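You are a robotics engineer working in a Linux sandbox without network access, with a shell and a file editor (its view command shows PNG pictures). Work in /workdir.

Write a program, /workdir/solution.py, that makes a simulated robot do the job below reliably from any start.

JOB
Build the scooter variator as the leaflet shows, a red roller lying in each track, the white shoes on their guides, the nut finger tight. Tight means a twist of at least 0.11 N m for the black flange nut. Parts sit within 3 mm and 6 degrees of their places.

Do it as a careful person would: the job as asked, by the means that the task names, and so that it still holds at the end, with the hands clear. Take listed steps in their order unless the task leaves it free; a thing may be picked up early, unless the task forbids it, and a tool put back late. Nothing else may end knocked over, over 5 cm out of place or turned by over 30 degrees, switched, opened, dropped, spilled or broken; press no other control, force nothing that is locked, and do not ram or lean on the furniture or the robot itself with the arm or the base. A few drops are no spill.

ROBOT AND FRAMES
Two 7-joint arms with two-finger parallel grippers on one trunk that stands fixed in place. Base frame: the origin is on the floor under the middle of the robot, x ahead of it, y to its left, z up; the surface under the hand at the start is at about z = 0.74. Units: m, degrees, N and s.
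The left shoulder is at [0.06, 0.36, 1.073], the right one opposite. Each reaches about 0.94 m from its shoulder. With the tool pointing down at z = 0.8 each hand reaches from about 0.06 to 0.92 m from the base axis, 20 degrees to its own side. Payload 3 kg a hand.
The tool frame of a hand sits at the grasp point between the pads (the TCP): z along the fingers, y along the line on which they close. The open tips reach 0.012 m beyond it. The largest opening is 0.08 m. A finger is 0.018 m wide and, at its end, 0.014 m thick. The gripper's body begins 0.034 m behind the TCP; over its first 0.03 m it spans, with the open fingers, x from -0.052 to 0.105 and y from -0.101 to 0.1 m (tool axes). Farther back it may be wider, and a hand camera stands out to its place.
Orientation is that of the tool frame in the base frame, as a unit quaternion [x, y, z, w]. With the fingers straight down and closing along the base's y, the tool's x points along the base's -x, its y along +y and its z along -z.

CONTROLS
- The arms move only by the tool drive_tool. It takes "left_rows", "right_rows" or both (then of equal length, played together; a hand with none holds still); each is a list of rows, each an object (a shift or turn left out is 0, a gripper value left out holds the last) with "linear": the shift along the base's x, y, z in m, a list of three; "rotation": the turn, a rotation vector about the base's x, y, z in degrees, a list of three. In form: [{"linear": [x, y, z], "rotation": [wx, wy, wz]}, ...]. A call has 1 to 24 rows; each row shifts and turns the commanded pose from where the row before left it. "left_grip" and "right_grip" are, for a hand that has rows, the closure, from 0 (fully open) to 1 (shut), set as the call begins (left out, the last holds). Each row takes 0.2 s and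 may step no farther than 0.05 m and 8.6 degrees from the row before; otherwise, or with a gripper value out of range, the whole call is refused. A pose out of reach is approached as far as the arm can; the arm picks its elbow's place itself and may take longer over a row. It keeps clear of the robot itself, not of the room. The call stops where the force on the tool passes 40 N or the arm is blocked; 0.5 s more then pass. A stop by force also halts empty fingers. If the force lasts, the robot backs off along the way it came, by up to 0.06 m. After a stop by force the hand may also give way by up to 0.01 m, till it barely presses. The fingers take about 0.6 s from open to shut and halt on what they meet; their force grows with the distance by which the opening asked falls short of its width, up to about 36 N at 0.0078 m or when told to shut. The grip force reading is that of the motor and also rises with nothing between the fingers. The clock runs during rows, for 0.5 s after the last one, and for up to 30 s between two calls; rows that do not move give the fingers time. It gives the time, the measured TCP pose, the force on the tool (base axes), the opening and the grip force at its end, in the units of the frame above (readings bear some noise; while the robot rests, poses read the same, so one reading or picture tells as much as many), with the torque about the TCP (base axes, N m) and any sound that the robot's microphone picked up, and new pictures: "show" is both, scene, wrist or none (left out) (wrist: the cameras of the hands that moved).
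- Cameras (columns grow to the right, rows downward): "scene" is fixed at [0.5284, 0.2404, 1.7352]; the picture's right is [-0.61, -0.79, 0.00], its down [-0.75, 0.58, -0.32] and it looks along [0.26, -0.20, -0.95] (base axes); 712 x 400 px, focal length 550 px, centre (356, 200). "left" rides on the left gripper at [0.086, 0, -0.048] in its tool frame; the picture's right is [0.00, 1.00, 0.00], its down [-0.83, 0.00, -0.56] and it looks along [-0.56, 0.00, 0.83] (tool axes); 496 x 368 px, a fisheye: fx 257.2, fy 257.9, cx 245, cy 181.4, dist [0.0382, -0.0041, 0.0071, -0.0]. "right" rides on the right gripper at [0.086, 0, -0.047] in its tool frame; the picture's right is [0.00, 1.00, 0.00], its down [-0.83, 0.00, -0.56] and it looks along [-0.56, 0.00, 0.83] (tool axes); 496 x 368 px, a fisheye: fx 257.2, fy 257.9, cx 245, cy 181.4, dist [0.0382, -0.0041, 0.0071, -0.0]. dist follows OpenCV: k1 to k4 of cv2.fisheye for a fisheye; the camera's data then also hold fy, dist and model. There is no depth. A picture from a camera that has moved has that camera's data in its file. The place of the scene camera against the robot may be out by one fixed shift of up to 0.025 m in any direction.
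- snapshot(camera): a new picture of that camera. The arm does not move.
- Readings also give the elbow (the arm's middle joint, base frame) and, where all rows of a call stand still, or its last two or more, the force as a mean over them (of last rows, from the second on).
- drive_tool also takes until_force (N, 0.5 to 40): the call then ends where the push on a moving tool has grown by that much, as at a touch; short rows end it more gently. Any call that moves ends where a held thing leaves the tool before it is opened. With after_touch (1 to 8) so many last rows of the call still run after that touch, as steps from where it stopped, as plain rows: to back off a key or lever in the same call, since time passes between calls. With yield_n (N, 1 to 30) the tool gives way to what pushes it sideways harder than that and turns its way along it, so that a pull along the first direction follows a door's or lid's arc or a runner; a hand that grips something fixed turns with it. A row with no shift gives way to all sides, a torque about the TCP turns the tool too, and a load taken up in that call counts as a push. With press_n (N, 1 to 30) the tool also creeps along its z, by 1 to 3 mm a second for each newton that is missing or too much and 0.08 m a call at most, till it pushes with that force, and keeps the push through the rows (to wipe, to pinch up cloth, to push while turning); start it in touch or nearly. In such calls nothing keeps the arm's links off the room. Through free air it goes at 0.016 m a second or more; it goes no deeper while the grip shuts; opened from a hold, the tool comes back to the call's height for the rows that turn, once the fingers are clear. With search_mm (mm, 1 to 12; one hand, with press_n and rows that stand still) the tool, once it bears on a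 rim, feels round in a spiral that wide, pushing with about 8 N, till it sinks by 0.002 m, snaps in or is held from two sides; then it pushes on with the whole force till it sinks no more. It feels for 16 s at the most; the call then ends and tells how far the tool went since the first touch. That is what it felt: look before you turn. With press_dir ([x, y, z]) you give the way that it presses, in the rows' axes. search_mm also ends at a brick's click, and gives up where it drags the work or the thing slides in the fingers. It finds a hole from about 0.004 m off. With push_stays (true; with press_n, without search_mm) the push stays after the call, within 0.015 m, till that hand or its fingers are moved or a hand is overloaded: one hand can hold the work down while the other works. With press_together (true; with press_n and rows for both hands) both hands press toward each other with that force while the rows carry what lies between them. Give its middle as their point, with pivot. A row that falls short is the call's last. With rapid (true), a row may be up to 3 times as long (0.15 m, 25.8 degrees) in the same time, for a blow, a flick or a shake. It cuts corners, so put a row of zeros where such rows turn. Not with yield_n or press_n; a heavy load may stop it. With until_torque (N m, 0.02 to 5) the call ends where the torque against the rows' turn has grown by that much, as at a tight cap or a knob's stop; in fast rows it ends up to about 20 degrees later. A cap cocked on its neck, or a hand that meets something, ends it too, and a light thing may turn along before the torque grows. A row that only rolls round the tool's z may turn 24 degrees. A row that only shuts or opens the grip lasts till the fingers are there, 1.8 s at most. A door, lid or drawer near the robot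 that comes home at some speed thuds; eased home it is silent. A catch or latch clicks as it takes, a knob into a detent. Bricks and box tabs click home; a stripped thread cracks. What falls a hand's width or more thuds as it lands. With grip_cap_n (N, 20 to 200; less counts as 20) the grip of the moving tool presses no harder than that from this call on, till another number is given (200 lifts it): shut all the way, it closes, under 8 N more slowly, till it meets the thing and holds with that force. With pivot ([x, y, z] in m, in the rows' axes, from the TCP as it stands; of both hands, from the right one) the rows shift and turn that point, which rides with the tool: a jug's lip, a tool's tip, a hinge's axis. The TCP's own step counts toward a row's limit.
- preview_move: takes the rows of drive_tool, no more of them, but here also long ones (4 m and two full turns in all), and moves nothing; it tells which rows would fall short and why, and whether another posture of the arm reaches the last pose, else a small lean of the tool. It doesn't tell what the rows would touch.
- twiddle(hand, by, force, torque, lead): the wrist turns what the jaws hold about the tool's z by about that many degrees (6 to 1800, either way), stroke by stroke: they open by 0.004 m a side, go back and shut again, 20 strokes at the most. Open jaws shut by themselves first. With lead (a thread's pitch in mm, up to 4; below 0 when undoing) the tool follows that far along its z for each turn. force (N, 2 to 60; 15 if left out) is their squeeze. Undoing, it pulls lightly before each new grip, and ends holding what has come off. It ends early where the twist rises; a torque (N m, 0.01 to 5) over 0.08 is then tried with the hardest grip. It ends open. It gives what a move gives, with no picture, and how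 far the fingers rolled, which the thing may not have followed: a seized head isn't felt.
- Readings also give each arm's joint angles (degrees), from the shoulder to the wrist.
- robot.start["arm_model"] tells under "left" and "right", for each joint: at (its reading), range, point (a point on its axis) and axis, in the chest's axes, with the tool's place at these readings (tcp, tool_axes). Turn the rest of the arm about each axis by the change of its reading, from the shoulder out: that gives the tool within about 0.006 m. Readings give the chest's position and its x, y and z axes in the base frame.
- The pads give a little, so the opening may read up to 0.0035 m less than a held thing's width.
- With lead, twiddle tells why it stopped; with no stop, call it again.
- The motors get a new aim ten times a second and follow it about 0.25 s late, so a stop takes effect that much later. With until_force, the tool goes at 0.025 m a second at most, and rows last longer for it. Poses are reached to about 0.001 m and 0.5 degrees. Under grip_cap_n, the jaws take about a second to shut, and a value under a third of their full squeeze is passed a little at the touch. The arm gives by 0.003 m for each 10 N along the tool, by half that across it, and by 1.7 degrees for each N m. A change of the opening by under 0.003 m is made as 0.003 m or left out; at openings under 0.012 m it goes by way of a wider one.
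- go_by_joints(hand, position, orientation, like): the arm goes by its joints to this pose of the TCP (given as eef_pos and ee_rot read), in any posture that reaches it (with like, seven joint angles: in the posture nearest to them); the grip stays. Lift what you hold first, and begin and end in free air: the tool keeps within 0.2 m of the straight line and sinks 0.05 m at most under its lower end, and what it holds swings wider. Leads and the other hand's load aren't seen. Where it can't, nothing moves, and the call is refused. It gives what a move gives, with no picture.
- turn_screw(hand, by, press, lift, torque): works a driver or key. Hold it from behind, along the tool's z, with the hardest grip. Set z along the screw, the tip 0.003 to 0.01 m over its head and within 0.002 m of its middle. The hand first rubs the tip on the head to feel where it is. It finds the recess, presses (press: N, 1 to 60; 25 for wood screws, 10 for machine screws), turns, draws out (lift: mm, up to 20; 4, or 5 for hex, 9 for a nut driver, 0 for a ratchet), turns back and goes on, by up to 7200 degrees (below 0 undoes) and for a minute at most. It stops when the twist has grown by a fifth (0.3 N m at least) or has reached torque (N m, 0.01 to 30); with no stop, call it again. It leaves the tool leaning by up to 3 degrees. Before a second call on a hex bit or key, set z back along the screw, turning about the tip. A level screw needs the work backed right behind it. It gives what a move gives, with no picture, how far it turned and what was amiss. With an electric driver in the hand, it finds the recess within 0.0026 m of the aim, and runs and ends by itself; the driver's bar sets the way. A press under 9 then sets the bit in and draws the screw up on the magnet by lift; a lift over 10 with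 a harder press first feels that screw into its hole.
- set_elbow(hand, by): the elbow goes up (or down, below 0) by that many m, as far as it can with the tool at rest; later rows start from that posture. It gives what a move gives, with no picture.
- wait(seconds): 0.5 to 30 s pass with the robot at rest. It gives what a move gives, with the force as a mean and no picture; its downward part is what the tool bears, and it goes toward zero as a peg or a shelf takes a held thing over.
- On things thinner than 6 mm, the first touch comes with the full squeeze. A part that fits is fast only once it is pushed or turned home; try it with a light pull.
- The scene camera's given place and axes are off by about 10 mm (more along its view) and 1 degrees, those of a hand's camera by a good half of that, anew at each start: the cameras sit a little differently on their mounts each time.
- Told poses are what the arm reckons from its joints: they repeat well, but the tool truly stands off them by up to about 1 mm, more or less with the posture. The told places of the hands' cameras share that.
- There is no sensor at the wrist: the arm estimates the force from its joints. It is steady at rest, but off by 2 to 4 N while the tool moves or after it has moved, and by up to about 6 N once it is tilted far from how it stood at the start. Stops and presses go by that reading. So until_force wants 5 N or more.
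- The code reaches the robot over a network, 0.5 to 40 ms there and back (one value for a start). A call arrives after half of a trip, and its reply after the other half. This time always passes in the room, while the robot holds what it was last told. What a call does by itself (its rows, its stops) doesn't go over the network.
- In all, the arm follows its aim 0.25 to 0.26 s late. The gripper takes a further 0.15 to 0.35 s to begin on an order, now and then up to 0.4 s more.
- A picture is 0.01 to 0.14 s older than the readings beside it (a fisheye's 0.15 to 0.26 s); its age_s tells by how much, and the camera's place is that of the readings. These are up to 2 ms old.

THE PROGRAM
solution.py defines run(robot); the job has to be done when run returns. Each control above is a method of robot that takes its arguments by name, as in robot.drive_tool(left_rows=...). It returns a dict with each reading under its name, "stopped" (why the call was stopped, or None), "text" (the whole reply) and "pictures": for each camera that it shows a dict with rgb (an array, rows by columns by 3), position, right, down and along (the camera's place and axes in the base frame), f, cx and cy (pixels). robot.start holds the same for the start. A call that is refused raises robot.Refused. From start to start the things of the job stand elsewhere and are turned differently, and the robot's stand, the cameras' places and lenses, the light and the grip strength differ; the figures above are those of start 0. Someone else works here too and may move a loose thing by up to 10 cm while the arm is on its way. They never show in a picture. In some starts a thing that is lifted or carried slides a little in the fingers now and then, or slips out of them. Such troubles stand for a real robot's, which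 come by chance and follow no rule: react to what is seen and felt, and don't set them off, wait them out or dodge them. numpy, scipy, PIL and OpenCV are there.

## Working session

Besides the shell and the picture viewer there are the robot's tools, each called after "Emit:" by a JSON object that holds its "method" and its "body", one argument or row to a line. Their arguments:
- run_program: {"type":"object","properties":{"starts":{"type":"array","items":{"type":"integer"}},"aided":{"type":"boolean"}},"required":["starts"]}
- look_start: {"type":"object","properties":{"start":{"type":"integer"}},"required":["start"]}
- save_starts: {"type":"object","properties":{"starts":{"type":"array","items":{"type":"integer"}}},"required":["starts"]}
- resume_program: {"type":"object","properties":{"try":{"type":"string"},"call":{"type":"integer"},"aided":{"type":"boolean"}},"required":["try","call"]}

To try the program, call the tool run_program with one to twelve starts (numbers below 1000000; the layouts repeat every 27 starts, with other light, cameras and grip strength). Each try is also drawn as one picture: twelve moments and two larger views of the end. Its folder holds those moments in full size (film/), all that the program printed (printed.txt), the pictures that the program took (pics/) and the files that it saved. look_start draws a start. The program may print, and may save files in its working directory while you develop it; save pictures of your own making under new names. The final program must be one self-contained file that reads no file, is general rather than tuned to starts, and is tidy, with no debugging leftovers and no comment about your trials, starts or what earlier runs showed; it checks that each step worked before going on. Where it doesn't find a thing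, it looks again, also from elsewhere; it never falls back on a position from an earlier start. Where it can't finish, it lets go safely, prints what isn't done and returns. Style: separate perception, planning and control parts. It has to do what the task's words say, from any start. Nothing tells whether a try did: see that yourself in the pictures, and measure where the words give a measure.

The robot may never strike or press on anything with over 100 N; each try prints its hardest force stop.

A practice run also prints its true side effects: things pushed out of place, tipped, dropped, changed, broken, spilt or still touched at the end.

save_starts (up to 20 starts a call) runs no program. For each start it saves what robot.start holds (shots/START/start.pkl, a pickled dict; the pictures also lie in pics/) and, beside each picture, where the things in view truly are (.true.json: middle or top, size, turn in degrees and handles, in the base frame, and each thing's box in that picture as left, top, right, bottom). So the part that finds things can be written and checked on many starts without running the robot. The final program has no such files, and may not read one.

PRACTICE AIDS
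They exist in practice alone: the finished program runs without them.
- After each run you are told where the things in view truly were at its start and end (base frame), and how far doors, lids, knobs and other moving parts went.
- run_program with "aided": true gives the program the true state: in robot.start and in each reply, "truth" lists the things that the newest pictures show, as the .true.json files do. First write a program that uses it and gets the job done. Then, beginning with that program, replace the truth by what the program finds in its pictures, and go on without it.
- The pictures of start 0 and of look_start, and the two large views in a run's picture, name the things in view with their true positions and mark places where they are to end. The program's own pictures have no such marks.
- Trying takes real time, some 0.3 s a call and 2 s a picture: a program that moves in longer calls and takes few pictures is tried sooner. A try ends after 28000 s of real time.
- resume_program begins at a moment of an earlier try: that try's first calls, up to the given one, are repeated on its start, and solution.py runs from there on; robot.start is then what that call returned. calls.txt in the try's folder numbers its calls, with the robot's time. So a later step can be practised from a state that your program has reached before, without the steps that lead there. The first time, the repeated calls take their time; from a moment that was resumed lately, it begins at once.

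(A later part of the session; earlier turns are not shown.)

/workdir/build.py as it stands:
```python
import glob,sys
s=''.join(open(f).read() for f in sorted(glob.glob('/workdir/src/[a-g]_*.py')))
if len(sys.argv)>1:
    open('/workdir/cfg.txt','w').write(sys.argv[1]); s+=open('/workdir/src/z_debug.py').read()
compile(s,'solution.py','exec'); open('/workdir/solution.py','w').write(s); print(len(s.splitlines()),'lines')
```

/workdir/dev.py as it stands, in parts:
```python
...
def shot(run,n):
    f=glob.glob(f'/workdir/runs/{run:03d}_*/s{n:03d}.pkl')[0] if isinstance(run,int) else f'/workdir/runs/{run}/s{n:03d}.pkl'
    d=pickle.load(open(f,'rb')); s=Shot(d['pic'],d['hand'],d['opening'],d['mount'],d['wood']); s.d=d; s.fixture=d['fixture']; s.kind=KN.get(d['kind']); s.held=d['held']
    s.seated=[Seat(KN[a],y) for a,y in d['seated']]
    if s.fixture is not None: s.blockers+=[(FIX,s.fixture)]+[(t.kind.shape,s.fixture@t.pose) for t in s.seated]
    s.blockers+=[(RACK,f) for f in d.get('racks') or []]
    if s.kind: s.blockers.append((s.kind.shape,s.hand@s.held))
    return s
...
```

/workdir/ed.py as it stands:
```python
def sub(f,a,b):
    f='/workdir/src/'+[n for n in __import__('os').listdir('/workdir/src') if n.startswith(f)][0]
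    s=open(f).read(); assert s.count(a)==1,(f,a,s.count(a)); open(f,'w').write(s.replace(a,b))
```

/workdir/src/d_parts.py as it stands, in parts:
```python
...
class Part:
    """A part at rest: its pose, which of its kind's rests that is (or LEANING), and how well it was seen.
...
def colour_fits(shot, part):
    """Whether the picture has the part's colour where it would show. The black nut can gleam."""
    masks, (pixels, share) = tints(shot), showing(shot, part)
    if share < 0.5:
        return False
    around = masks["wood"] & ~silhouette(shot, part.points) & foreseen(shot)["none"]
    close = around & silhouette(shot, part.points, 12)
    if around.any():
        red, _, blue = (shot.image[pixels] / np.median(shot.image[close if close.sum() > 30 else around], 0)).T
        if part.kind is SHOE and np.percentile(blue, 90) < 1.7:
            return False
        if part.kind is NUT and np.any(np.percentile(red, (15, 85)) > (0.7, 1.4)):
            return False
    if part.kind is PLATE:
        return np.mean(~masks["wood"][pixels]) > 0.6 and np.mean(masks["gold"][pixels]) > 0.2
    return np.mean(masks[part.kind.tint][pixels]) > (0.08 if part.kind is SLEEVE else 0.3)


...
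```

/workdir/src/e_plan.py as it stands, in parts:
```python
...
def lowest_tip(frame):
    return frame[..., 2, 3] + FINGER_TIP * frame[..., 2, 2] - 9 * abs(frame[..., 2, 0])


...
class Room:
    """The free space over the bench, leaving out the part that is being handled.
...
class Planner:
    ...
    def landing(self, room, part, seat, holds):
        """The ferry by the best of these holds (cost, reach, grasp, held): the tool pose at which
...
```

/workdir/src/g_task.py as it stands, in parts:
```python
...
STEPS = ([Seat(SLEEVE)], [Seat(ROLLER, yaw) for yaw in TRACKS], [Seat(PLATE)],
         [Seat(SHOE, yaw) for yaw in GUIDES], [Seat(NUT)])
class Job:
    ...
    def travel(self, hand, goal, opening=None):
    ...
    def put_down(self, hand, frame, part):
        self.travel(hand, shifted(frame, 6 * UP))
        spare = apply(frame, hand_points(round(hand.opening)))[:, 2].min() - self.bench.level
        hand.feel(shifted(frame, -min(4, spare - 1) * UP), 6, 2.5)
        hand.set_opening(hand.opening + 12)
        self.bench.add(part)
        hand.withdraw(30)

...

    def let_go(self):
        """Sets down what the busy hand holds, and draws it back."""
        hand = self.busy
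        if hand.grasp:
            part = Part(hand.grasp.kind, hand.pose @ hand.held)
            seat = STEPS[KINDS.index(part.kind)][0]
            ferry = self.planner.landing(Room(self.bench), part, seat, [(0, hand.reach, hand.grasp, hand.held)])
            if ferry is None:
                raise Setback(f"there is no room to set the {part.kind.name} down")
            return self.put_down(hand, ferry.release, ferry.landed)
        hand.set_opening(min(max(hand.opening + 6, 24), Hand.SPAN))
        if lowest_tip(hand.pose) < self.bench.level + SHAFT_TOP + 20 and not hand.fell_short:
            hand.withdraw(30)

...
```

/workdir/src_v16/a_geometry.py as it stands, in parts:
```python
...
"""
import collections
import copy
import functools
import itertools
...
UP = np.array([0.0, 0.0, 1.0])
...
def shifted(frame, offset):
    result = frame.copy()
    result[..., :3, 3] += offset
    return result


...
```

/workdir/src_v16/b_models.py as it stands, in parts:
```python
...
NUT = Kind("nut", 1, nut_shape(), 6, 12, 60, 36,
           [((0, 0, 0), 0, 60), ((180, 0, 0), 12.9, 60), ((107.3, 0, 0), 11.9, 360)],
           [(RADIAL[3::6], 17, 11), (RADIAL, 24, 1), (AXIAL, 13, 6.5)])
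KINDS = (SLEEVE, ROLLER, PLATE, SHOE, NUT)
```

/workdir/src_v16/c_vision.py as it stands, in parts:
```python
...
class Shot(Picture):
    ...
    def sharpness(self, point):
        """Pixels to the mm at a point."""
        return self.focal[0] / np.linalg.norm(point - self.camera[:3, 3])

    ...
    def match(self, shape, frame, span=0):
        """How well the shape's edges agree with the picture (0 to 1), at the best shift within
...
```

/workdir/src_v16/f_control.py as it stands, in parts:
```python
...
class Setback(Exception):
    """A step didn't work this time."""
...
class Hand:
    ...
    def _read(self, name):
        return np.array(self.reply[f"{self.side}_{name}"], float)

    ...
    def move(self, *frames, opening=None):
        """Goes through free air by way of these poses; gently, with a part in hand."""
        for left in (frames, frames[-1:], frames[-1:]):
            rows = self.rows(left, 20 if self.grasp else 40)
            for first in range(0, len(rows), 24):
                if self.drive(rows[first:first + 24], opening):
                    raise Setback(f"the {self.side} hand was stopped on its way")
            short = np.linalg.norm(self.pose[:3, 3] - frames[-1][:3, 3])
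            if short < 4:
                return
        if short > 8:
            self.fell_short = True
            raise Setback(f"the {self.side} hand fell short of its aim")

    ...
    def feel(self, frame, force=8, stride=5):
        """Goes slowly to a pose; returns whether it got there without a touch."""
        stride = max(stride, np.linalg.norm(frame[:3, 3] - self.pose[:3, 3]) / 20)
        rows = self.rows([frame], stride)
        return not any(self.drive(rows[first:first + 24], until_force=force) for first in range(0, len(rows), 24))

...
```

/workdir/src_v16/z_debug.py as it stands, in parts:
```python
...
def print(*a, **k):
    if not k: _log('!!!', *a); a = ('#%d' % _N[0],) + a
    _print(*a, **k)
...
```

```bash
cd /workdir; head -90 runs/077_start49/log.txt | cut -c1-190
```

```text
=== fit ramp plate 0 call 291 clock None
pick right ramp plate 0 908.6 -125.9 743.4 w24 yaw 194 tilt 40 cant 0 skew 0 off 5 stretch 704
  #292 l 19 | 500.0 419.3 1003.1 F 0.5 1.1 0.8 w79.9  
  #293 r 24 ight_grip=0.55 | 757.4 -208.4 844.1 F -1.1 1.6 0.6 w35.3  
  #294 r 9 ight_grip=0.55 | 835.8 -143.5 844.9 F -1.0 1.5 1.1 w35.3  
  #295 r 1 show=wrist | 835.8 -143.6 844.8 F -0.9 1.2 0.9 w35.3  
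  #296 r 3 | 875.7 -134.4 795.4 F -1.4 1.8 0.7 w35.3  
  #297 r 1 show=wrist | 875.8 -134.0 795.9 F -1.4 2.2 0.8 w35.3  
 seen ramp plate 0 908.9 -126.6 743.4 0.81 true -0.9 -0.4 3.6 yaw -96
  #298 r 2 | 886.4 -131.9 781.7 F 0.3 2.5 0.8 w35.3  
  #299 r 6 til_force=8 | 901.8 -128.1 764.2 F -1.1 1.5 0.3 w35.3  
  #300 r 4 ight_grip=1.0 | 902.6 -128.7 764.0 F -0.8 1.4 0.6 w22.5  
put right ramp plate 0 660.9 -128.3 743.4
  #301 r 20 | 745.6 -127.4 795.2 F 1.2 1.7 0.6 w0.0 stopped in row 13 (right hand): the held thing left the tool; the commanded pose is now th 
!!! Setback: the ramp plate slipped out of the fingers.
=== recover ramp plate 0 call 301 clock 611.9
  #302 r 3 ight_grip=0.7 | 745.6 -127.5 795.2 F 0.0 1.3 -0.8 w23.9  
  #303 r 2 | 726.7 -123.8 817.6 F 0.5 1.4 -0.4 w23.9  
  #304 r 6 ight_grip=0.0 | 699.4 -111.8 876.6 F 0.0 0.7 0.5 w79.8  
  #305 r 1 show=wrist | 699.4 -111.8 876.5 F 0.2 0.9 0.6 w79.8  
inspect 745.6 -127.4 795.2 230
known: ram(781,-136,743)0.59
  #306 r 24 | 514.7 -394.5 994.6 F 0.0 2.4 -1.0 w79.8  
  #307 r 3 | 498.5 -419.3 1002.2 F -0.6 1.4 -1.5 w79.8  
  #308 l 24 left_grip=0.0 | 725.7 73.6 869.7 F -2.5 1.2 0.8 w79.9  j3=142
  #309 l 5 left_grip=0.0 | 763.1 16.0 869.3 F -0.9 1.6 1.5 w79.9  j3=140
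  #310 l 1 show=wrist | 763.1 15.8 869.5 F -0.9 1.7 1.5 w79.9  j3=140
 fixture -0.2 0.3 -0.3 / 0.0 0.0 0.0 0.85
  #311 l 10 | 763.2 16.0 960.9 F -0.4 1.1 -0.2 w79.9  j3=137
  #312 l go_by_joints position=[0.5001, 0.4198, 1.003] ientation=[0.0, 1.0, 0.0, 0.0] like=[0, 0, 0, 120, 0, 60, 0] | 500.6 420.6 1002.5 F -1.2 1.7 1.2 w79.9  
  #313 l 24 left_grip=0.0 | 746.8 95.2 870.1 F -0.5 1.2 -1.1 w79.9  
  #314 l 4 left_grip=0.0 | 781.4 50.8 869.8 F -0.1 1.9 1.6 w79.9  
  #315 l 1 show=wrist | 781.3 50.9 869.8 F -0.1 1.8 1.5 w79.9  
 fixture -0.2 -0.1 0.0 / 0.0 0.0 -0.1 0.80
 twist -0.18
 evidence ramp plate 0 2 0.33
compared
known: ram(781,-136,743)0.59
=== fit ramp plate 0 call 315 clock 658.0
pick right ramp plate 0 781.2 -136.0 743.5 w24 yaw 178 tilt 0 cant 0 skew 0 off 0 stretch 676
  #316 l 19 | 499.9 420.7 1002.7 F -0.7 2.0 0.4 w79.9  
  #317 r 24 ight_grip=0.55 | 782.3 -136.0 863.4 F -0.9 0.6 -0.3 w36.3  
  #318 r 1 ight_grip=0.55 | 782.2 -136.1 862.9 F -1.3 0.1 -0.3 w36.3  
  #319 r 1 show=wrist | 782.2 -136.0 863.0 F -1.3 -0.1 -0.3 w36.3  
  #320 r 3 | 781.0 -136.5 800.6 F -1.0 0.7 -0.1 w36.3  
  #321 r 1 show=wrist | 781.0 -136.6 800.6 F -1.0 0.9 0.1 w36.3  
 seen ramp plate -1 780.8 -136.4 755.8 0.73 true -0.8 -1.6 4.2 yaw -112
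pick right ramp plate -1 780.8 -136.4 755.8 w24 yaw -62 tilt 0 cant 0 skew 0 off 0 stretch 641
  #322 r 24 ight_grip=0.55 | 771.6 -157.8 800.1 F -0.8 0.9 -0.3 w36.3  
  #323 r 12 ight_grip=0.55 | 767.1 -167.2 870.3 F 0.2 2.4 -2.2 w36.3  
  #324 r 1 show=wrist | 767.2 -167.2 870.3 F 0.4 2.3 -2.1 w36.3  
  #325 r 3 | 775.0 -151.4 809.1 F 1.5 0.6 -0.8 w36.3  
  #326 r 1 show=wrist | 775.0 -151.4 809.2 F 1.5 0.8 -0.7 w36.3  
 seen ramp plate -1 781.3 -136.5 754.8 0.67 true -1.3 -1.5 5.2 yaw -112
  #327 r 2 | 776.5 -146.5 792.0 F -0.2 2.6 -0.2 w36.3  
  #328 r 6 til_force=8 | 780.5 -140.4 769.3 F -0.7 1.4 0.4 w36.3  
  #329 r 4 ight_grip=1.0 | 780.5 -140.4 769.1 F 0.3 1.8 0.1 w23.0  
put right ramp plate 0 676.9 -96.3 743.4
  #330 r 24 | 681.5 -94.9 773.1 F 2.7 -0.9 12.6 w23.0  
  #331 r 1 | 681.1 -94.7 773.0 F 1.4 -0.6 13.2 w23.0  
  #332 r 2 | 680.0 -94.9 772.5 F 5.1 2.4 26.1 w23.1  
  #333 r 2 | 679.6 -94.2 773.4 F -0.9 1.7 1.4 w23.0 stopped in row 2 (right hand): the force on the tool passed its limit at 41 N (the reading 
!!! Setback: the right hand was stopped on its way.
=== recover ramp plate 0 call 333 clock 738.5
put right ramp plate 0 676.9 -96.3 743.4
  #334 r 3 | 680.1 -95.5 772.5 F -1.4 2.4 15.3 w23.0  
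  #335 r 2 | 680.4 -95.3 772.0 F 1.3 1.0 28.3 w23.0  
  #336 r 2 | 680.7 -95.1 773.0 F -2.6 0.2 6.2 w23.0 stopped in row 2 (right hand): the force on the tool passed its limit at 41 N (the reading 
!!! Setback: the right hand was stopped on its way.
=== recover ramp plate 0 call 336 clock 744.2
put right ramp plate 0 676.9 -96.3 743.4
  #337 r 3 | 679.4 -95.7 772.3 F 0.2 -1.4 16.3 w23.0  
  #338 r 2 | 679.6 -95.2 771.9 F 1.4 -0.6 29.2 w23.0  
  #339 r 2 | 679.3 -94.7 772.9 F -0.9 0.8 4.5 w23.0 stopped in row 2 (right hand): the force on the tool passed its limit at 40 N (the reading 
!!! Setback: the right hand was stopped on its way.
=== recover ramp plate 0 call 339 clock 750.1
put right ramp plate 0 676.9 -96.3 743.4
  #340 r 3 | 679.8 -95.6 771.9 F -0.2 0.4 17.7 w23.0  
  #341 r 2 | 679.7 -95.2 771.8 F 3.0 0.1 28.9 w23.0  
  #342 r 2 | 680.1 -95.3 772.4 F -0.7 -1.1 5.5 w23.0 stopped in row 2 (right hand): the force on the tool passed its limit at 41 N (the reading 
!!! Setback: the right hand was stopped on its way.
=== recover ramp plate 0 call 342 clock 755.8
put right ramp plate 0 676.9 -96.3 743.4
  #343 r 3 | 679.8 -95.1 771.7 F -0.1 0.2 16.8 w23.0  
  #344 r 2 | 679.6 -94.7 772.0 F 3.2 0.7 28.2 w23.1  
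  #345 r 2 | 680.4 -94.8 772.3 F -1.4 -0.9 6.0 w23.0 stopped in row 2 (right hand): the force on the tool passed its limit at 41 N (the reading 
!!! Setback: the right hand was stopped on its way.
=== recover ramp plate 0 call 345 clock 761.5
put right ramp plate 0 676.9 -96.3 743.4
  #346 r 3 | 678.8 -95.1 771.9 F 0.3 0.7 17.5 w23.1  
```

View /workdir/runs/077_start49/film.png

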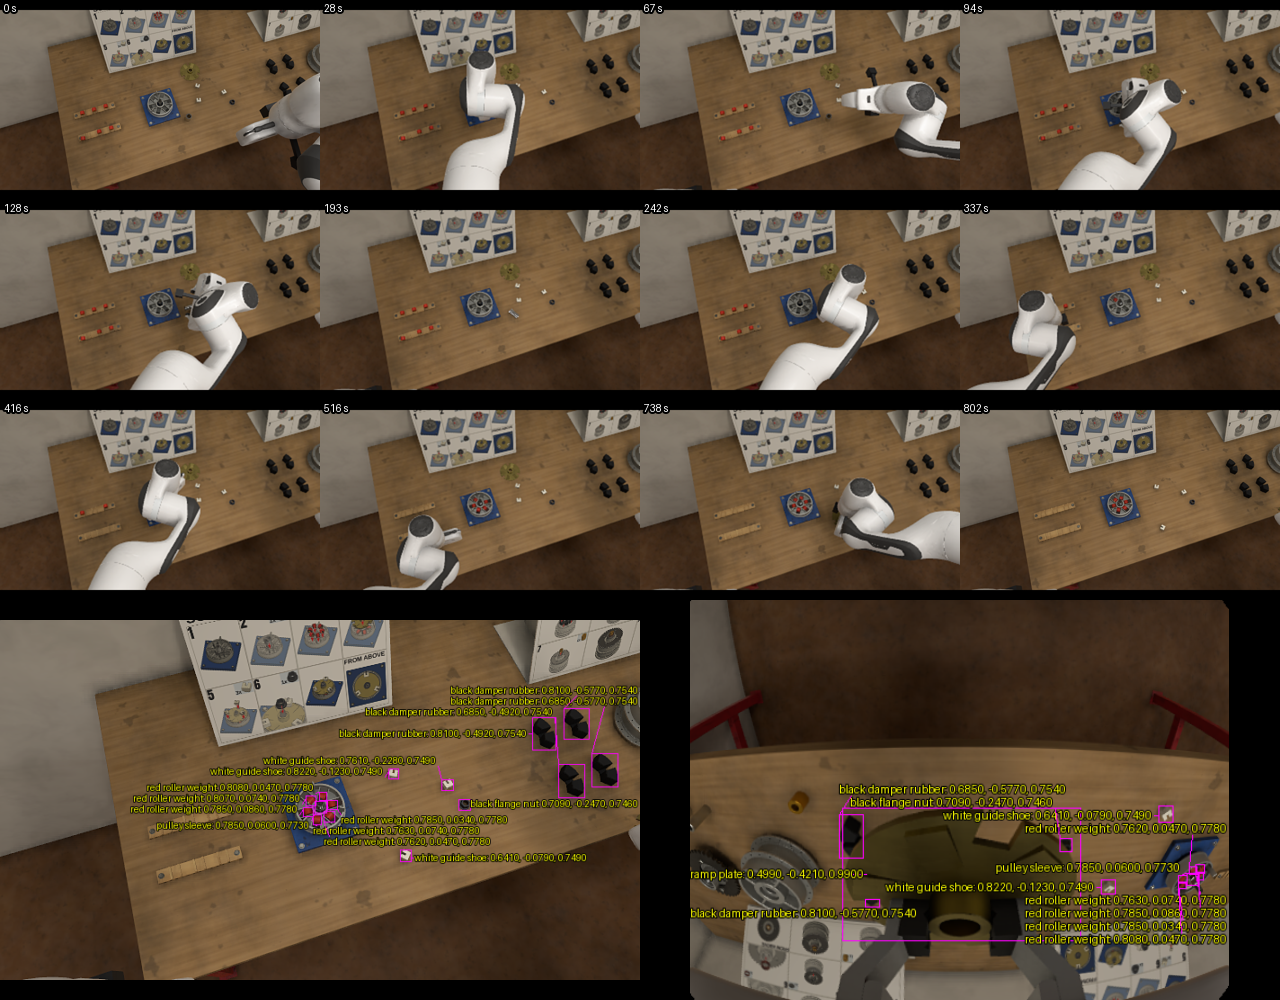

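```bash
cd /workdir; head -20 src/a_geometry.py; cat > e1.py <<'E'
from ed import sub
sub('d','''        if part.kind is NUT and np.any(np.percentile(red, (15, 85)) > (0.7, 1.4)):''','''        gleam = 1.2 if shot.sharpness(part.middle) > 1.2 else 1.0
        if part.kind is NUT and np.any(np.percentile(red, (15, 85)) / gleam > (0.6, 1.15)):''')
sub('d','''The black nut can gleam."""''','''From close by the black nut may gleam."""''')
sub('f','''            if short < 4:
                return
''','''            if short < 4:
                return
            if np.linalg.norm(self._read("force")) > 11:
                raise Setback(f"the {self.side} hand met something on its way")
''')
sub('g','''        self.travel(hand, shifted(frame, 6 * UP))
        spare''','''        """Lowers the held part to a tool pose, and lets go of it where it first touches."""
        self.travel(hand, shifted(frame, 18 * UP))
        spare''')
sub('g','''    def let_go(self):
        """Sets down what the busy hand holds, and draws it back."""
        hand = self.busy
        if hand.grasp:
            part = Part(hand.grasp.kind, hand.pose @ hand.held)
            seat = STEPS[KINDS.index(part.kind)][0]
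            ferry = self.planner.landing(Room(self.bench), part, seat, [(0, hand.reach, hand.grasp, hand.held)])
            if ferry is None:
                raise Setback(f"there is no room to set the {part.kind.name} down")
            return self.put_down(hand, ferry.release, ferry.landed)
        hand.set_opening''','''    def let_go(self):
        """Sets down what the busy hand holds, on a free place or else right under it, and draws the hand back."""
        hand = self.busy
        if hand.grasp:
            part = Part(hand.grasp.kind, hand.pose @ hand.held)
            seat = STEPS[KINDS.index(part.kind)][0]
            ferry = self.planner.landing(Room(self.bench), part, seat, [(0, hand.reach, hand.grasp, hand.held)])
            with contextlib.suppress(Setback):
                if ferry is not None:
                    return self.put_down(hand, ferry.release, ferry.landed)
        if hand.grasp:
            hand.feel(shifted(hand.pose, (self.bench.level + 2 - lowest_tip(hand.pose)) * UP))
        hand.set_opening''')
sub('a','import collections\n','import collections\nimport contextlib\n')
E
python e1.py;  python build.py "{'cp':'runs/075_start49/cp291.pkl'}"; python - <<'E'
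import glob,re
import numpy as np
# force at the end of plain moves that needed a repeat, over the recent logs
fs=[]
for lf in glob.glob('/workdir/runs/0[5-7]*/log.txt'):
    if '077' in lf: continue
    for l in open(lf):
        m=re.match(r'  #\d+ [lr] \d+ (?:\S+grip=\S+ )?\| \S+ \S+ \S+ F (\S+) (\S+) (\S+) w\S+\s*(j3=\S+)?\s*$',l)
        if m: fs.append((np.linalg.norm([float(v) for v in m.groups()[:3]]),lf[14:26],l.strip()))
fs.sort(reverse=True); print(len(fs),np.percentile([f[0] for f in fs],(50,90,99,99.9)))
E
```

```text
"""Builds the scooter variator: sleeve, six rollers, ramp plate, three guide shoes, flange nut.

The right hand brings far parts within reach of the left hand, which does the assembly.
Lengths are in mm, angles in degrees, forces in N; a pose is a 4 x 4 matrix.
"""
import collections
import copy
import functools
import itertools

import cv2
import numpy as np
from numpy.lib.stride_tricks import sliding_window_view
from scipy.spatial.transform import Rotation

# ======================================================================================
# Geometry
# ======================================================================================

UP = np.array([0.0, 0.0, 1.0])
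2535 lines
13776 [1.96214169 3.51852242 5.00999002 9.62219713]
```

Emit:
{"method": "resume_program", "body": {
  "try": "075_start49",
  "call": 291,
  "aided": true
}}

```text
start 49: the program ran to its end; ended at 1174 s after 195 calls; force stops 0; side effects: none; picture: runs/078_start49/film.png
truly, at the start (base frame, m): pulley sleeve middle [0.697, -0.036, 0.761], turned -107.0 degrees; ramp plate middle [0.908, -0.127, 0.747], turned -96.0 degrees; red roller weight middle [0.748, 0.398, 0.758], turned -88.0 degrees; red roller weight middle [0.755, 0.33, 0.757], turned -90.0 degrees; red roller weight middle [0.755, 0.28, 0.757], turned -90.0 degrees; red roller weight middle [0.855, 0.38, 0.757], turned -90.0 degrees; red roller weight middle [0.855, 0.33, 0.757], turned -90.0 degrees; red roller weight middle [0.855, 0.28, 0.757], turned -90.0 degrees; white guide shoe middle [0.76, -0.108, 0.749], turned -17.0 degrees; white guide shoe middle [0.825, -0.129, 0.749], turned -37.0 degrees; white guide shoe middle [0.761, -0.228, 0.749], turned 10.0 degrees; black flange nut middle [0.709, -0.247, 0.746], turned -130.0 degrees
truly, at the end (base frame, m): ramp plate middle [0.785, 0.06, 0.801], turned 29.0 degrees; white guide shoe middle [0.825, 0.06, 0.799], turned -1.0 degrees; white guide shoe middle [0.766, 0.095, 0.799], turned 120.0 degrees; white guide shoe middle [0.765, 0.026, 0.799], turned -120.0 degrees; black flange nut middle [0.785, 0.06, 0.815], turned -58.0 degrees; black damper rubber middle [0.685, -0.492, 0.754], turned -90.0 degrees; black damper rubber middle [0.685, -0.577, 0.754], turned -90.0 degrees; black damper rubber middle [0.81, -0.492, 0.754], turned -90.0 degrees; black damper rubber middle [0.81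, -0.577, 0.754], turned -90.0 degrees
#485 The variator is built and its nut is tight.
```

```bash
cd /workdir; grep -v "^  #\|fixture\|evidence\|twist\|in hand\|gripped" runs/078_start49/log.txt | cut -c1-150 | head -50; grep -h -B1 "fell short" runs/0[4-7]*/log.txt | grep "^  #" | cut -c1-110 | awk 'NR%4==1' | head -20
```

```text
=== fit ramp plate 0 call 291 clock None
pick right ramp plate 0 908.6 -125.9 743.4 w24 yaw 194 tilt 40 cant 0 skew 0 off 5 stretch 704
 seen ramp plate 0 908.9 -126.7 743.4 0.82 true -0.9 -0.3 3.6 yaw -96
put right ramp plate 0 660.9 -128.3 743.4
pick left ramp plate 0 660.9 -128.3 743.4 w24 yaw -150 tilt 0 cant 0 skew 0 off 0 stretch 695
 seen ramp plate 0 661.2 -128.3 743.0 0.79 true -0.2 0.3 4.0 yaw -117
=== fit shoe 0 call 340 clock 697.2
pick left shoe 0 759.8 -108.2 750.4 w18 yaw -196 tilt 18 cant 0 skew 0 off 0 stretch 709
 seen shoe 0 760.1 -108.7 750.5 0.61 true -0.1 0.7 -1.5 yaw -17
=== fit shoe 120 call 359 clock 727.2
pick right shoe 0 825.7 -128.0 750.4 w16 yaw 51 tilt -10 cant 0 skew 0 off 0 stretch 694
 seen shoe 0 825.4 -128.3 750.5 0.83 true -0.4 -0.7 -1.5 yaw -37
put right shoe 0 676.9 -96.3 750.4
pick left shoe 0 676.9 -96.3 750.4 w18 yaw -210 tilt 0 cant 0 skew 0 off 0 stretch 687
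 seen shoe 0 679.5 -97.5 750.4 0.73 true 0.5 0.5 -1.4 yaw -30
=== fit shoe 240 call 393 clock 797.2
pick right shoe 0 761.9 -228.1 750.4 w16 yaw 101 tilt 0 cant 0 skew 0 off 0 stretch 636
 seen shoe 0 761.6 -227.5 750.4 0.83 true -0.6 -0.5 -1.4 yaw 10
put right shoe 0 660.9 -128.3 750.4
pick left shoe 0 660.9 -128.3 750.4 w18 yaw -180 tilt 0 cant 0 skew 0 off 0 stretch 694
 seen shoe 0 660.4 -128.9 750.4 0.77 true -0.4 -0.1 -1.4 yaw 0
=== fit nut 0 call 431 clock 881.1
pick right nut 0 709.8 -247.4 746.4 w17 yaw -37 tilt 0 cant 0 skew 0 off 0 stretch 582
 seen nut 0 708.8 -247.1 746.4 0.79 true 0.2 0.1 -0.4 yaw -130
put right nut 0 628.9 -160.3 746.4
pick left nut 0 628.9 -160.3 746.4 w17 yaw -90 tilt 0 cant 0 skew 0 off 0 stretch 691
 seen nut 0 628.4 -161.0 746.5 0.81 true 0.6 0.0 -0.5 yaw -119
!!! The variator is built and its nut is tight.
end; real time 315 clock 1174.1
  #564 r 4 | 731.2 -100.3 777.5 F 1.4 -0.3 0.5 w30.0  
  #580 r 2 | 743.3 -132.3 807.8 F 0.7 0.0 0.1 w54.0  
  #596 r 2 | 750.5 -158.8 833.0 F 1.0 -1.0 0.3 w78.0  
```

```bash
cd /workdir; cp -r src src_v17; python build.py "{}"
```

```text
2535 lines
```

Emit:
{"method": "run_program", "body": {
  "starts": [68,69,70,71,72,73,74,75,76,77,78,79]
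}}

```text
start 68: the program ran to its end; ended at 1016 s after 406 calls; force stops 0; side effects: none; picture: runs/079_start68/film.png
truly, at the start (base frame, m): pulley sleeve middle [0.686, -0.044, 0.761], turned -108.0 degrees; ramp plate middle [0.843, -0.092, 0.747], turned -88.0 degrees; red roller weight middle [0.755, 0.38, 0.757], turned -90.0 degrees; red roller weight middle [0.755, 0.33, 0.757], turned -90.0 degrees; red roller weight middle [0.755, 0.28, 0.757], turned -90.0 degrees; red roller weight middle [0.853, 0.38, 0.757], turned -90.0 degrees; red roller weight middle [0.859, 0.33, 0.757], turned -90.0 degrees; red roller weight middle [0.855, 0.28, 0.757], turned -90.0 degrees; white guide shoe middle [0.76, -0.133, 0.749], turned -10.0 degrees; white guide shoe middle [0.678, -0.254, 0.749], turned 13.0 degrees; white guide shoe middle [0.883, -0.204, 0.749], turned -26.0 degrees; black flange nut middle [0.834, -0.24, 0.746], turned -107.0 degrees
truly, at the end (base frame, m): ramp plate middle [0.785, 0.06, 0.801], turned 28.0 degrees; white guide shoe middle [0.765, 0.026, 0.799], turned -120.0 degrees; white guide shoe middle [0.766, 0.095, 0.799], turned 120.0 degrees; white guide shoe middle [0.825, 0.059, 0.799], turned 0.0 degrees; black flange nut middle [0.785, 0.06, 0.815], turned 63.0 degrees; black damper rubber middle [0.685, -0.492, 0.754], turned -90.0 degrees; black damper rubber middle [0.685, -0.577, 0.754], turned -90.0 degrees; black damper rubber middle [0.81, -0.492, 0.754], turned -90.0 degrees; black damper rubber middle [0.81, -0.577, 0.754], turned -90.0 degrees
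#405 The variator is built and its nut is tight.

start 69: the program ran to its end; ended at 1024 s after 448 calls; force stops 0; side effects: none; picture: runs/079_start69/film.png
truly, at the start (base frame, m): pulley sleeve middle [0.774, -0.063, 0.761], turned -79.0 degrees; ramp plate middle [0.875, -0.093, 0.747], turned -102.0 degrees; red roller weight middle [0.752, 0.38, 0.757], turned -90.0 degrees; red roller weight middle [0.755, 0.33, 0.757], turned -90.0 degrees; red roller weight middle [0.755, 0.28, 0.757], turned -90.0 degrees; red roller weight middle [0.855, 0.38, 0.757], turned -90.0 degrees; red roller weight middle [0.855, 0.33, 0.757], turned -90.0 degrees; red roller weight middle [0.855, 0.28, 0.757], turned -90.0 degrees; white guide shoe middle [0.8, -0.212, 0.749], turned 20.0 degrees; white guide shoe middle [0.8, -0.267, 0.749], turned 31.0 degrees; white guide shoe middle [0.638, -0.224, 0.749], turned -9.0 degrees; black flange nut middle [0.913, -0.197, 0.746], turned -110.0 degrees
truly, at the end (base frame, m): ramp plate middle [0.785, 0.06, 0.801], turned 30.0 degrees; red roller weight middle [0.762, 0.048, 0.778], turned 30.0 degrees; white guide shoe middle [0.765, 0.026, 0.799], turned -121.0 degrees; white guide shoe middle [0.766, 0.095, 0.799], turned 120.0 degrees; white guide shoe middle [0.825, 0.06, 0.799], turned -1.0 degrees; black flange nut middle [0.785, 0.06, 0.815], turned -3.0 degrees; black damper rubber middle [0.685, -0.492, 0.754], turned -90.0 degrees; black damper rubber middle [0.685, -0.577, 0.754], turned -90.0 degrees; black damper rubber middle [0.81, -0.492, 0.754], turned -90.0 degrees; black damper rubber middle [0.81, -0.577, 0.754], turned -90.0 degrees
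#95 Setback: the roller slipped out of the fingers.
#382 Setback: the nut slipped out of the fingers.
#447 The variator is built and its nut is tight.

start 70: the program ran to its end; ended at 989 s after 384 calls; force stops 0; side effects: none; picture: runs/079_start70/film.png
truly, at the start (base frame, m): pulley sleeve middle [0.669, -0.007, 0.761], turned -51.0 degrees; ramp plate middle [0.843, -0.124, 0.747], turned -77.0 degrees; red roller weight middle [0.761, 0.398, 0.758], turned 93.0 degrees; red roller weight middle [0.755, 0.352, 0.757], turned -94.0 degrees; red roller weight middle [0.758, 0.306, 0.757], turned -82.0 degrees; red roller weight middle [0.855, 0.38, 0.757], turned -90.0 degrees; red roller weight middle [0.855, 0.33, 0.757], turned -90.0 degrees; red roller weight middle [0.855, 0.28, 0.757], turned -90.0 degrees; white guide shoe middle [0.691, -0.093, 0.749], turned -34.0 degrees; white guide shoe middle [0.814, -0.225, 0.749], turned 21.0 degrees; white guide shoe middle [0.686, -0.191, 0.749], turned 33.0 degrees; black flange nut middle [0.883, -0.27, 0.746], turned -51.0 degrees
truly, at the end (base frame, m): ramp plate middle [0.785, 0.06, 0.801], turned 28.0 degrees; red roller weight middle [0.763, 0.046, 0.778], turned 30.0 degrees; white guide shoe middle [0.825, 0.06, 0.799], turned 0.0 degrees; white guide shoe middle [0.766, 0.095, 0.799], turned 120.0 degrees; white guide shoe middle [0.765, 0.026, 0.799], turned -120.0 degrees; black flange nut middle [0.785, 0.06, 0.815], turned 123.0 degrees; black damper rubber middle [0.685, -0.492, 0.754], turned -90.0 degrees; black damper rubber middle [0.685, -0.577, 0.754], turned -90.0 degrees; black damper rubber middle [0.81, -0.492, 0.754], turned -90.0 degrees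; black damper rubber middle [0.81, -0.577, 0.754], turned -90.0 degrees
#383 The variator is built and its nut is tight.

start 71: the program ran to its end; ended at 878 s after 378 calls; force stops 0; side effects: none; picture: runs/079_start71/film.png
truly, at the start (base frame, m): pulley sleeve middle [0.628, -0.009, 0.761], turned -83.0 degrees; ramp plate middle [0.869, -0.077, 0.747], turned -78.0 degrees; red roller weight middle [0.747, 0.351, 0.757], turned -89.0 degrees; red roller weight middle [0.757, 0.33, 0.757], turned -90.0 degrees; red roller weight middle [0.755, 0.28, 0.757], turned -90.0 degrees; red roller weight middle [0.855, 0.38, 0.757], turned -90.0 degrees; red roller weight middle [0.855, 0.33, 0.757], turned -90.0 degrees; red roller weight middle [0.85, 0.28, 0.757], turned -90.0 degrees; white guide shoe middle [0.663, -0.061, 0.749], turned -31.0 degrees; white guide shoe middle [0.748, -0.197, 0.749], turned -2.0 degrees; white guide shoe middle [0.627, -0.186, 0.749], turned 19.0 degrees; black flange nut middle [0.842, -0.193, 0.746], turned -102.0 degrees
truly, at the end (base frame, m): ramp plate middle [0.785, 0.06, 0.801], turned 29.0 degrees; white guide shoe middle [0.766, 0.095, 0.799], turned 120.0 degrees; white guide shoe middle [0.765, 0.026, 0.799], turned -120.0 degrees; white guide shoe middle [0.825, 0.06, 0.799], turned -1.0 degrees; black flange nut middle [0.785, 0.06, 0.815], turned 64.0 degrees; black damper rubber middle [0.685, -0.492, 0.754], turned -90.0 degrees; black damper rubber middle [0.685, -0.577, 0.754], turned -90.0 degrees; black damper rubber middle [0.81, -0.492, 0.754], turned -90.0 degrees; black damper rubber middle [0.81, -0.577, 0.754], turned -90.0 degrees
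#377 The variator is built and its nut is tight.

start 72: the program ran to its end; ended at 1590 s after 582 calls; force stops 0; side effects: none; picture: runs/079_start72/film.png
truly, at the start (base frame, m): pulley sleeve middle [0.808, -0.065, 0.761], turned -64.0 degrees; ramp plate middle [0.867, -0.174, 0.747], turned -82.0 degrees; red roller weight middle [0.755, 0.38, 0.757], turned -90.0 degrees; red roller weight middle [0.755, 0.33, 0.757], turned -90.0 degrees; red roller weight middle [0.762, 0.303, 0.757], turned -90.0 degrees; red roller weight middle [0.859, 0.38, 0.757], turned -90.0 degrees; red roller weight middle [0.855, 0.33, 0.757], turned -90.0 degrees; red roller weight middle [0.855, 0.28, 0.757], turned -90.0 degrees; white guide shoe middle [0.67, -0.075, 0.749], turned 13.0 degrees; white guide shoe middle [0.677, -0.146, 0.749], turned -20.0 degrees; white guide shoe middle [0.77, -0.198, 0.749], turned 7.0 degrees; black flange nut middle [0.836, -0.295, 0.746], turned -104.0 degrees; black damper rubber middle [0.685, -0.492, 0.754], turned -90.0 degrees
truly, at the end (base frame, m): pulley sleeve middle [0.785, 0.06, 0.773], turned 143.0 degrees; ramp plate middle [0.867, -0.174, 0.747], turned -82.0 degrees; red roller weight middle [0.771, 0.144, 0.749], turned -44.0 degrees; red roller weight middle [0.785, 0.086, 0.778], turned 90.0 degrees; red roller weight middle [0.808, 0.073, 0.778], turned -150.0 degrees; red roller weight middle [0.859, 0.38, 0.757], turned -90.0 degrees; red roller weight middle [0.71, 0.191, 0.749], turned -90.0 degrees; red roller weight middle [0.855, 0.28, 0.757], turned -90.0 degrees; white guide shoe middle [0.67, -0.075, 0.749], turned 13.0 degrees; white guide shoe middle [0.677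, -0.146, 0.749], turned -20.0 degrees; white guide shoe middle [0.77, -0.198, 0.749], turned 7.0 degrees; black flange nut middle [0.836, -0.295, 0.746], turned -104.0 degrees; black damper rubber middle [0.685, -0.492, 0.754], turned -90.0 degrees; black damper rubber middle [0.685, -0.577, 0.754], turned -90.0 degrees; black damper rubber middle [0.81, -0.492, 0.754], turned -90.0 degrees; black damper rubber middle [0.81, -0.577, 0.754], turned -90.0 degrees
#127 Setback: the roller slipped out of the fingers.
#139 Setback: the fingers missed the roller.
#152 Setback: the fingers missed the roller.
#164 Setback: the fingers missed the roller.
#176 Setback: the fingers missed the roller.
#188 Setback: the fingers missed the roller.
#203 Setback: a roller had strayed onto the fixture.
#215 Setback: the fingers missed the roller.
#227 Setback: the fingers missed the roller.
#242 Setback: a roller had strayed onto the fixture.
#298 Setback: the roller doesn't go in.
#355 Setback: the roller doesn't go in.
#410 Setback: the roller doesn't go in.
#466 Setback: the roller doesn't go in.
#521 Setback: the roller doesn't go in.
#577 Setback: the roller doesn't go in.
#577 Giving up, as the roller step keeps going wrong. Not done: fitting the roller (5 of 6 to go), fitting the ramp plate (1 of 1 to go), fitting the shoe (3 of 3 to go), fitting the nut (1 of 1 to go), making sure that the nut is tight.

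start 73: the program ran to its end; ended at 924 s after 386 calls; force stops 0; side effects: none; picture: runs/079_start73/film.png
truly, at the start (base frame, m): pulley sleeve middle [0.716, -0.058, 0.761], turned -113.0 degrees; ramp plate middle [0.849, -0.078, 0.747], turned -89.0 degrees; red roller weight middle [0.754, 0.356, 0.757], turned -88.0 degrees; red roller weight middle [0.755, 0.33, 0.757], turned -90.0 degrees; red roller weight middle [0.755, 0.28, 0.757], turned -90.0 degrees; red roller weight middle [0.855, 0.38, 0.757], turned -90.0 degrees; red roller weight middle [0.852, 0.33, 0.757], turned -90.0 degrees; red roller weight middle [0.855, 0.28, 0.757], turned -90.0 degrees; white guide shoe middle [0.757, -0.05, 0.749], turned -22.0 degrees; white guide shoe middle [0.732, -0.123, 0.749], turned -3.0 degrees; white guide shoe middle [0.657, -0.134, 0.749], turned -31.0 degrees; black flange nut middle [0.928, -0.215, 0.746], turned -84.0 degrees; black damper rubber middle [0.685, -0.492, 0.754], turned -90.0 degrees; black damper rubber middle [0.81, -0.492, 0.754], turned -90.0 degrees
truly, at the end (base frame, m): ramp plate middle [0.785, 0.06, 0.801], turned 29.0 degrees; red roller weight middle [0.762, 0.047, 0.778], turned 30.0 degrees; white guide shoe middle [0.765, 0.026, 0.799], turned -121.0 degrees; white guide shoe middle [0.766, 0.095, 0.799], turned 120.0 degrees; white guide shoe middle [0.826, 0.06, 0.799], turned -1.0 degrees; black flange nut middle [0.785, 0.06, 0.815], turned 60.0 degrees; black damper rubber middle [0.685, -0.492, 0.754], turned -90.0 degrees; black damper rubber middle [0.685, -0.577, 0.754], turned -90.0 degrees; black damper rubber middle [0.81, -0.492, 0.754], turned -90.0 degrees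; black damper rubber middle [0.81, -0.577, 0.754], turned -90.0 degrees
#385 The variator is built and its nut is tight.

start 74: the program ran to its end; ended at 1197 s after 476 calls; force stops 0; side effects: none; picture: runs/079_start74/film.png
truly, at the start (base frame, m): pulley sleeve middle [0.648, 0.016, 0.761], turned -126.0 degrees; ramp plate middle [0.885, -0.112, 0.747], turned -116.0 degrees; red roller weight middle [0.755, 0.38, 0.757], turned -90.0 degrees; red roller weight middle [0.755, 0.33, 0.757], turned -90.0 degrees; red roller weight middle [0.755, 0.28, 0.757], turned -90.0 degrees; red roller weight middle [0.855, 0.38, 0.757], turned -90.0 degrees; red roller weight middle [0.851, 0.33, 0.757], turned -90.0 degrees; red roller weight middle [0.855, 0.28, 0.757], turned -90.0 degrees; white guide shoe middle [0.795, -0.172, 0.749], turned -28.0 degrees; white guide shoe middle [0.693, -0.24, 0.749], turned 30.0 degrees; white guide shoe middle [0.796, -0.301, 0.749], turned -27.0 degrees; black flange nut middle [0.865, -0.267, 0.746], turned -68.0 degrees
truly, at the end (base frame, m): ramp plate middle [0.785, 0.06, 0.801], turned 28.0 degrees; red roller weight middle [0.762, 0.047, 0.778], turned 30.0 degrees; white guide shoe middle [0.766, 0.095, 0.799], turned 120.0 degrees; white guide shoe middle [0.765, 0.026, 0.799], turned -120.0 degrees; white guide shoe middle [0.825, 0.059, 0.799], turned 0.0 degrees; black flange nut middle [0.785, 0.06, 0.815], turned -59.0 degrees; black damper rubber middle [0.685, -0.492, 0.754], turned -90.0 degrees; black damper rubber middle [0.685, -0.577, 0.754], turned -90.0 degrees; black damper rubber middle [0.81, -0.492, 0.754], turned -90.0 degrees; black damper rubber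 middle [0.81, -0.577, 0.754], turned -90.0 degrees
#384 Setback: the nut slipped out of the fingers.
#475 The variator is built and its nut is tight.

start 75: the program ran to its end; ended at 1184 s after 524 calls; force stops 0; side effects: none; picture: runs/079_start75/film.png
truly, at the start (base frame, m): pulley sleeve middle [0.701, -0.113, 0.761], turned -91.0 degrees; ramp plate middle [0.843, -0.078, 0.747], turned -84.0 degrees; red roller weight middle [0.755, 0.38, 0.757], turned -90.0 degrees; red roller weight middle [0.755, 0.33, 0.757], turned -90.0 degrees; red roller weight middle [0.755, 0.28, 0.757], turned -90.0 degrees; red roller weight middle [0.855, 0.38, 0.757], turned -90.0 degrees; red roller weight middle [0.855, 0.33, 0.757], turned -90.0 degrees; red roller weight middle [0.855, 0.28, 0.757], turned -90.0 degrees; white guide shoe middle [0.827, -0.17, 0.749], turned 2.0 degrees; white guide shoe middle [0.675, -0.212, 0.749], turned -34.0 degrees; white guide shoe middle [0.679, -0.265, 0.749], turned 9.0 degrees; black flange nut middle [0.883, -0.233, 0.746], turned -129.0 degrees; black damper rubber middle [0.685, -0.492, 0.754], turned -90.0 degrees
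truly, at the end (base frame, m): ramp plate middle [0.785, 0.06, 0.801], turned 29.0 degrees; white guide shoe middle [0.766, 0.095, 0.799], turned 120.0 degrees; white guide shoe middle [0.825, 0.06, 0.799], turned -1.0 degrees; white guide shoe middle [0.765, 0.026, 0.799], turned -121.0 degrees; black flange nut middle [0.785, 0.06, 0.815], turned 2.0 degrees; black damper rubber middle [0.685, -0.492, 0.754], turned -90.0 degrees; black damper rubber middle [0.685, -0.577, 0.754], turned -90.0 degrees; black damper rubber middle [0.81, -0.492, 0.754], turned -90.0 degrees; black damper rubber middle [0.81, -0.577, 0.754], turned -90.0 degrees
#50 Setback: the sleeve slipped out of the fingers.
#194 Setback: the roller slipped out of the fingers.
#382 Setback: the shoe slipped out of the fingers.
#523 The variator is built and its nut is tight.

start 76: the program ran to its end; ended at 903 s after 391 calls; force stops 0; side effects: none; picture: runs/079_start76/film.png
truly, at the start (base frame, m): pulley sleeve middle [0.697, -0.036, 0.761], turned -107.0 degrees; ramp plate middle [0.908, -0.127, 0.747], turned -96.0 degrees; red roller weight middle [0.748, 0.398, 0.758], turned -88.0 degrees; red roller weight middle [0.755, 0.33, 0.757], turned -90.0 degrees; red roller weight middle [0.755, 0.28, 0.757], turned -90.0 degrees; red roller weight middle [0.855, 0.38, 0.757], turned -90.0 degrees; red roller weight middle [0.855, 0.33, 0.757], turned -90.0 degrees; red roller weight middle [0.855, 0.28, 0.757], turned -90.0 degrees; white guide shoe middle [0.76, -0.108, 0.749], turned -17.0 degrees; white guide shoe middle [0.825, -0.129, 0.749], turned -37.0 degrees; white guide shoe middle [0.761, -0.228, 0.749], turned 10.0 degrees; black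 flange nut middle [0.709, -0.247, 0.746], turned -130.0 degrees
truly, at the end (base frame, m): ramp plate middle [0.785, 0.06, 0.801], turned 29.0 degrees; white guide shoe middle [0.825, 0.06, 0.799], turned -1.0 degrees; white guide shoe middle [0.765, 0.026, 0.799], turned -120.0 degrees; white guide shoe middle [0.766, 0.095, 0.799], turned 120.0 degrees; black flange nut middle [0.785, 0.06, 0.815], turned 0.0 degrees; black damper rubber middle [0.685, -0.492, 0.754], turned -90.0 degrees; black damper rubber middle [0.685, -0.577, 0.754], turned -90.0 degrees; black damper rubber middle [0.81, -0.492, 0.754], turned -90.0 degrees; black damper rubber middle [0.81, -0.577, 0.754], turned -90.0 degrees
#390 The variator is built and its nut is tight.

start 77: the program ran to its end; ended at 1221 s after 406 calls; force stops 0; side effects: none; picture: runs/079_start77/film.png
truly, at the start (base frame, m): pulley sleeve middle [0.68, -0.119, 0.761], turned -125.0 degrees; ramp plate middle [0.844, -0.11, 0.747], turned -96.0 degrees; red roller weight middle [0.755, 0.38, 0.757], turned -90.0 degrees; red roller weight middle [0.755, 0.33, 0.757], turned -90.0 degrees; red roller weight middle [0.755, 0.28, 0.757], turned -90.0 degrees; red roller weight middle [0.855, 0.38, 0.757], turned -90.0 degrees; red roller weight middle [0.855, 0.33, 0.757], turned -90.0 degrees; red roller weight middle [0.853, 0.28, 0.757], turned -90.0 degrees; white guide shoe middle [0.684, -0.036, 0.749], turned 31.0 degrees; white guide shoe middle [0.749, -0.163, 0.749], turned -32.0 degrees; white guide shoe middle [0.807, -0.189, 0.749], turned -3.0 degrees; black flange nut middle [0.825, -0.307, 0.746], turned -122.0 degrees; black damper rubber middle [0.685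, -0.492, 0.754], turned -90.0 degrees; black damper rubber middle [0.81, -0.492, 0.754], turned -90.0 degrees
truly, at the end (base frame, m): ramp plate middle [0.785, 0.06, 0.801], turned 28.0 degrees; red roller weight middle [0.762, 0.047, 0.778], turned 30.0 degrees; white guide shoe middle [0.825, 0.059, 0.799], turned 0.0 degrees; white guide shoe middle [0.765, 0.026, 0.799], turned -120.0 degrees; white guide shoe middle [0.766, 0.095, 0.799], turned 120.0 degrees; black flange nut middle [0.785, 0.06, 0.815], turned -67.0 degrees; black damper rubber middle [0.685, -0.492, 0.754], turned -90.0 degrees; black damper rubber middle [0.685, -0.577, 0.754], turned -90.0 degrees; black damper rubber middle [0.81, -0.492, 0.754], turned -90.0 degrees; black damper rubber middle [0.81, -0.577, 0.754], turned -90.0 degrees
#405 The variator is built and its nut is tight.

start 78: the program ran to its end; ended at 856 s after 371 calls; force stops 0; side effects: none; picture: runs/079_start78/film.png
truly, at the start (base frame, m): pulley sleeve middle [0.629, -0.018, 0.761], turned -96.0 degrees; ramp plate middle [0.866, -0.118, 0.747], turned -92.0 degrees; red roller weight middle [0.755, 0.38, 0.757], turned -90.0 degrees; red roller weight middle [0.755, 0.33, 0.757], turned -90.0 degrees; red roller weight middle [0.755, 0.28, 0.757], turned -90.0 degrees; red roller weight middle [0.855, 0.38, 0.757], turned -90.0 degrees; red roller weight middle [0.855, 0.33, 0.757], turned -90.0 degrees; red roller weight middle [0.855, 0.28, 0.757], turned -90.0 degrees; white guide shoe middle [0.651, -0.066, 0.749], turned -3.0 degrees; white guide shoe middle [0.674, -0.15, 0.749], turned -39.0 degrees; white guide shoe middle [0.717, -0.154, 0.749], turned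 19.0 degrees; black flange nut middle [0.831, -0.249, 0.746], turned -128.0 degrees
truly, at the end (base frame, m): ramp plate middle [0.785, 0.06, 0.801], turned 29.0 degrees; red roller weight middle [0.762, 0.047, 0.778], turned 30.0 degrees; white guide shoe middle [0.825, 0.06, 0.799], turned 0.0 degrees; white guide shoe middle [0.766, 0.095, 0.799], turned 120.0 degrees; white guide shoe middle [0.765, 0.026, 0.799], turned -120.0 degrees; black flange nut middle [0.785, 0.06, 0.815], turned 178.0 degrees; black damper rubber middle [0.685, -0.492, 0.754], turned -90.0 degrees; black damper rubber middle [0.685, -0.577, 0.754], turned -90.0 degrees; black damper rubber middle [0.81, -0.492, 0.754], turned -90.0 degrees; black damper rubber middle [0.81, -0.577, 0.754], turned -90.0 degrees
#370 The variator is built and its nut is tight.

start 79: the program ran to its end; ended at 871 s after 375 calls; force stops 0; side effects: none; picture: runs/079_start79/film.png
truly, at the start (base frame, m): pulley sleeve middle [0.659, 0.003, 0.761], turned -84.0 degrees; ramp plate middle [0.876, -0.152, 0.747], turned -92.0 degrees; red roller weight middle [0.754, 0.38, 0.757], turned -90.0 degrees; red roller weight middle [0.755, 0.33, 0.757], turned -90.0 degrees; red roller weight middle [0.755, 0.28, 0.757], turned -90.0 degrees; red roller weight middle [0.856, 0.38, 0.757], turned -90.0 degrees; red roller weight middle [0.855, 0.33, 0.757], turned -90.0 degrees; red roller weight middle [0.855, 0.28, 0.757], turned -90.0 degrees; white guide shoe middle [0.68, -0.063, 0.749], turned 11.0 degrees; white guide shoe middle [0.628, -0.215, 0.749], turned 1.0 degrees; white guide shoe middle [0.681, -0.276, 0.749], turned 5.0 degrees; black flange nut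 middle [0.918, -0.266, 0.746], turned -112.0 degrees
truly, at the end (base frame, m): ramp plate middle [0.785, 0.06, 0.801], turned 29.0 degrees; red roller weight middle [0.762, 0.047, 0.778], turned 30.0 degrees; white guide shoe middle [0.825, 0.06, 0.799], turned -1.0 degrees; white guide shoe middle [0.766, 0.095, 0.799], turned 120.0 degrees; white guide shoe middle [0.765, 0.026, 0.799], turned -120.0 degrees; black flange nut middle [0.785, 0.06, 0.815], turned 1.0 degrees; black damper rubber middle [0.685, -0.492, 0.754], turned -90.0 degrees; black damper rubber middle [0.685, -0.577, 0.754], turned -90.0 degrees; black damper rubber middle [0.81, -0.492, 0.754], turned -90.0 degrees; black damper rubber middle [0.81, -0.577, 0.754], turned -90.0 degrees
#374 The variator is built and its nut is tight.
```

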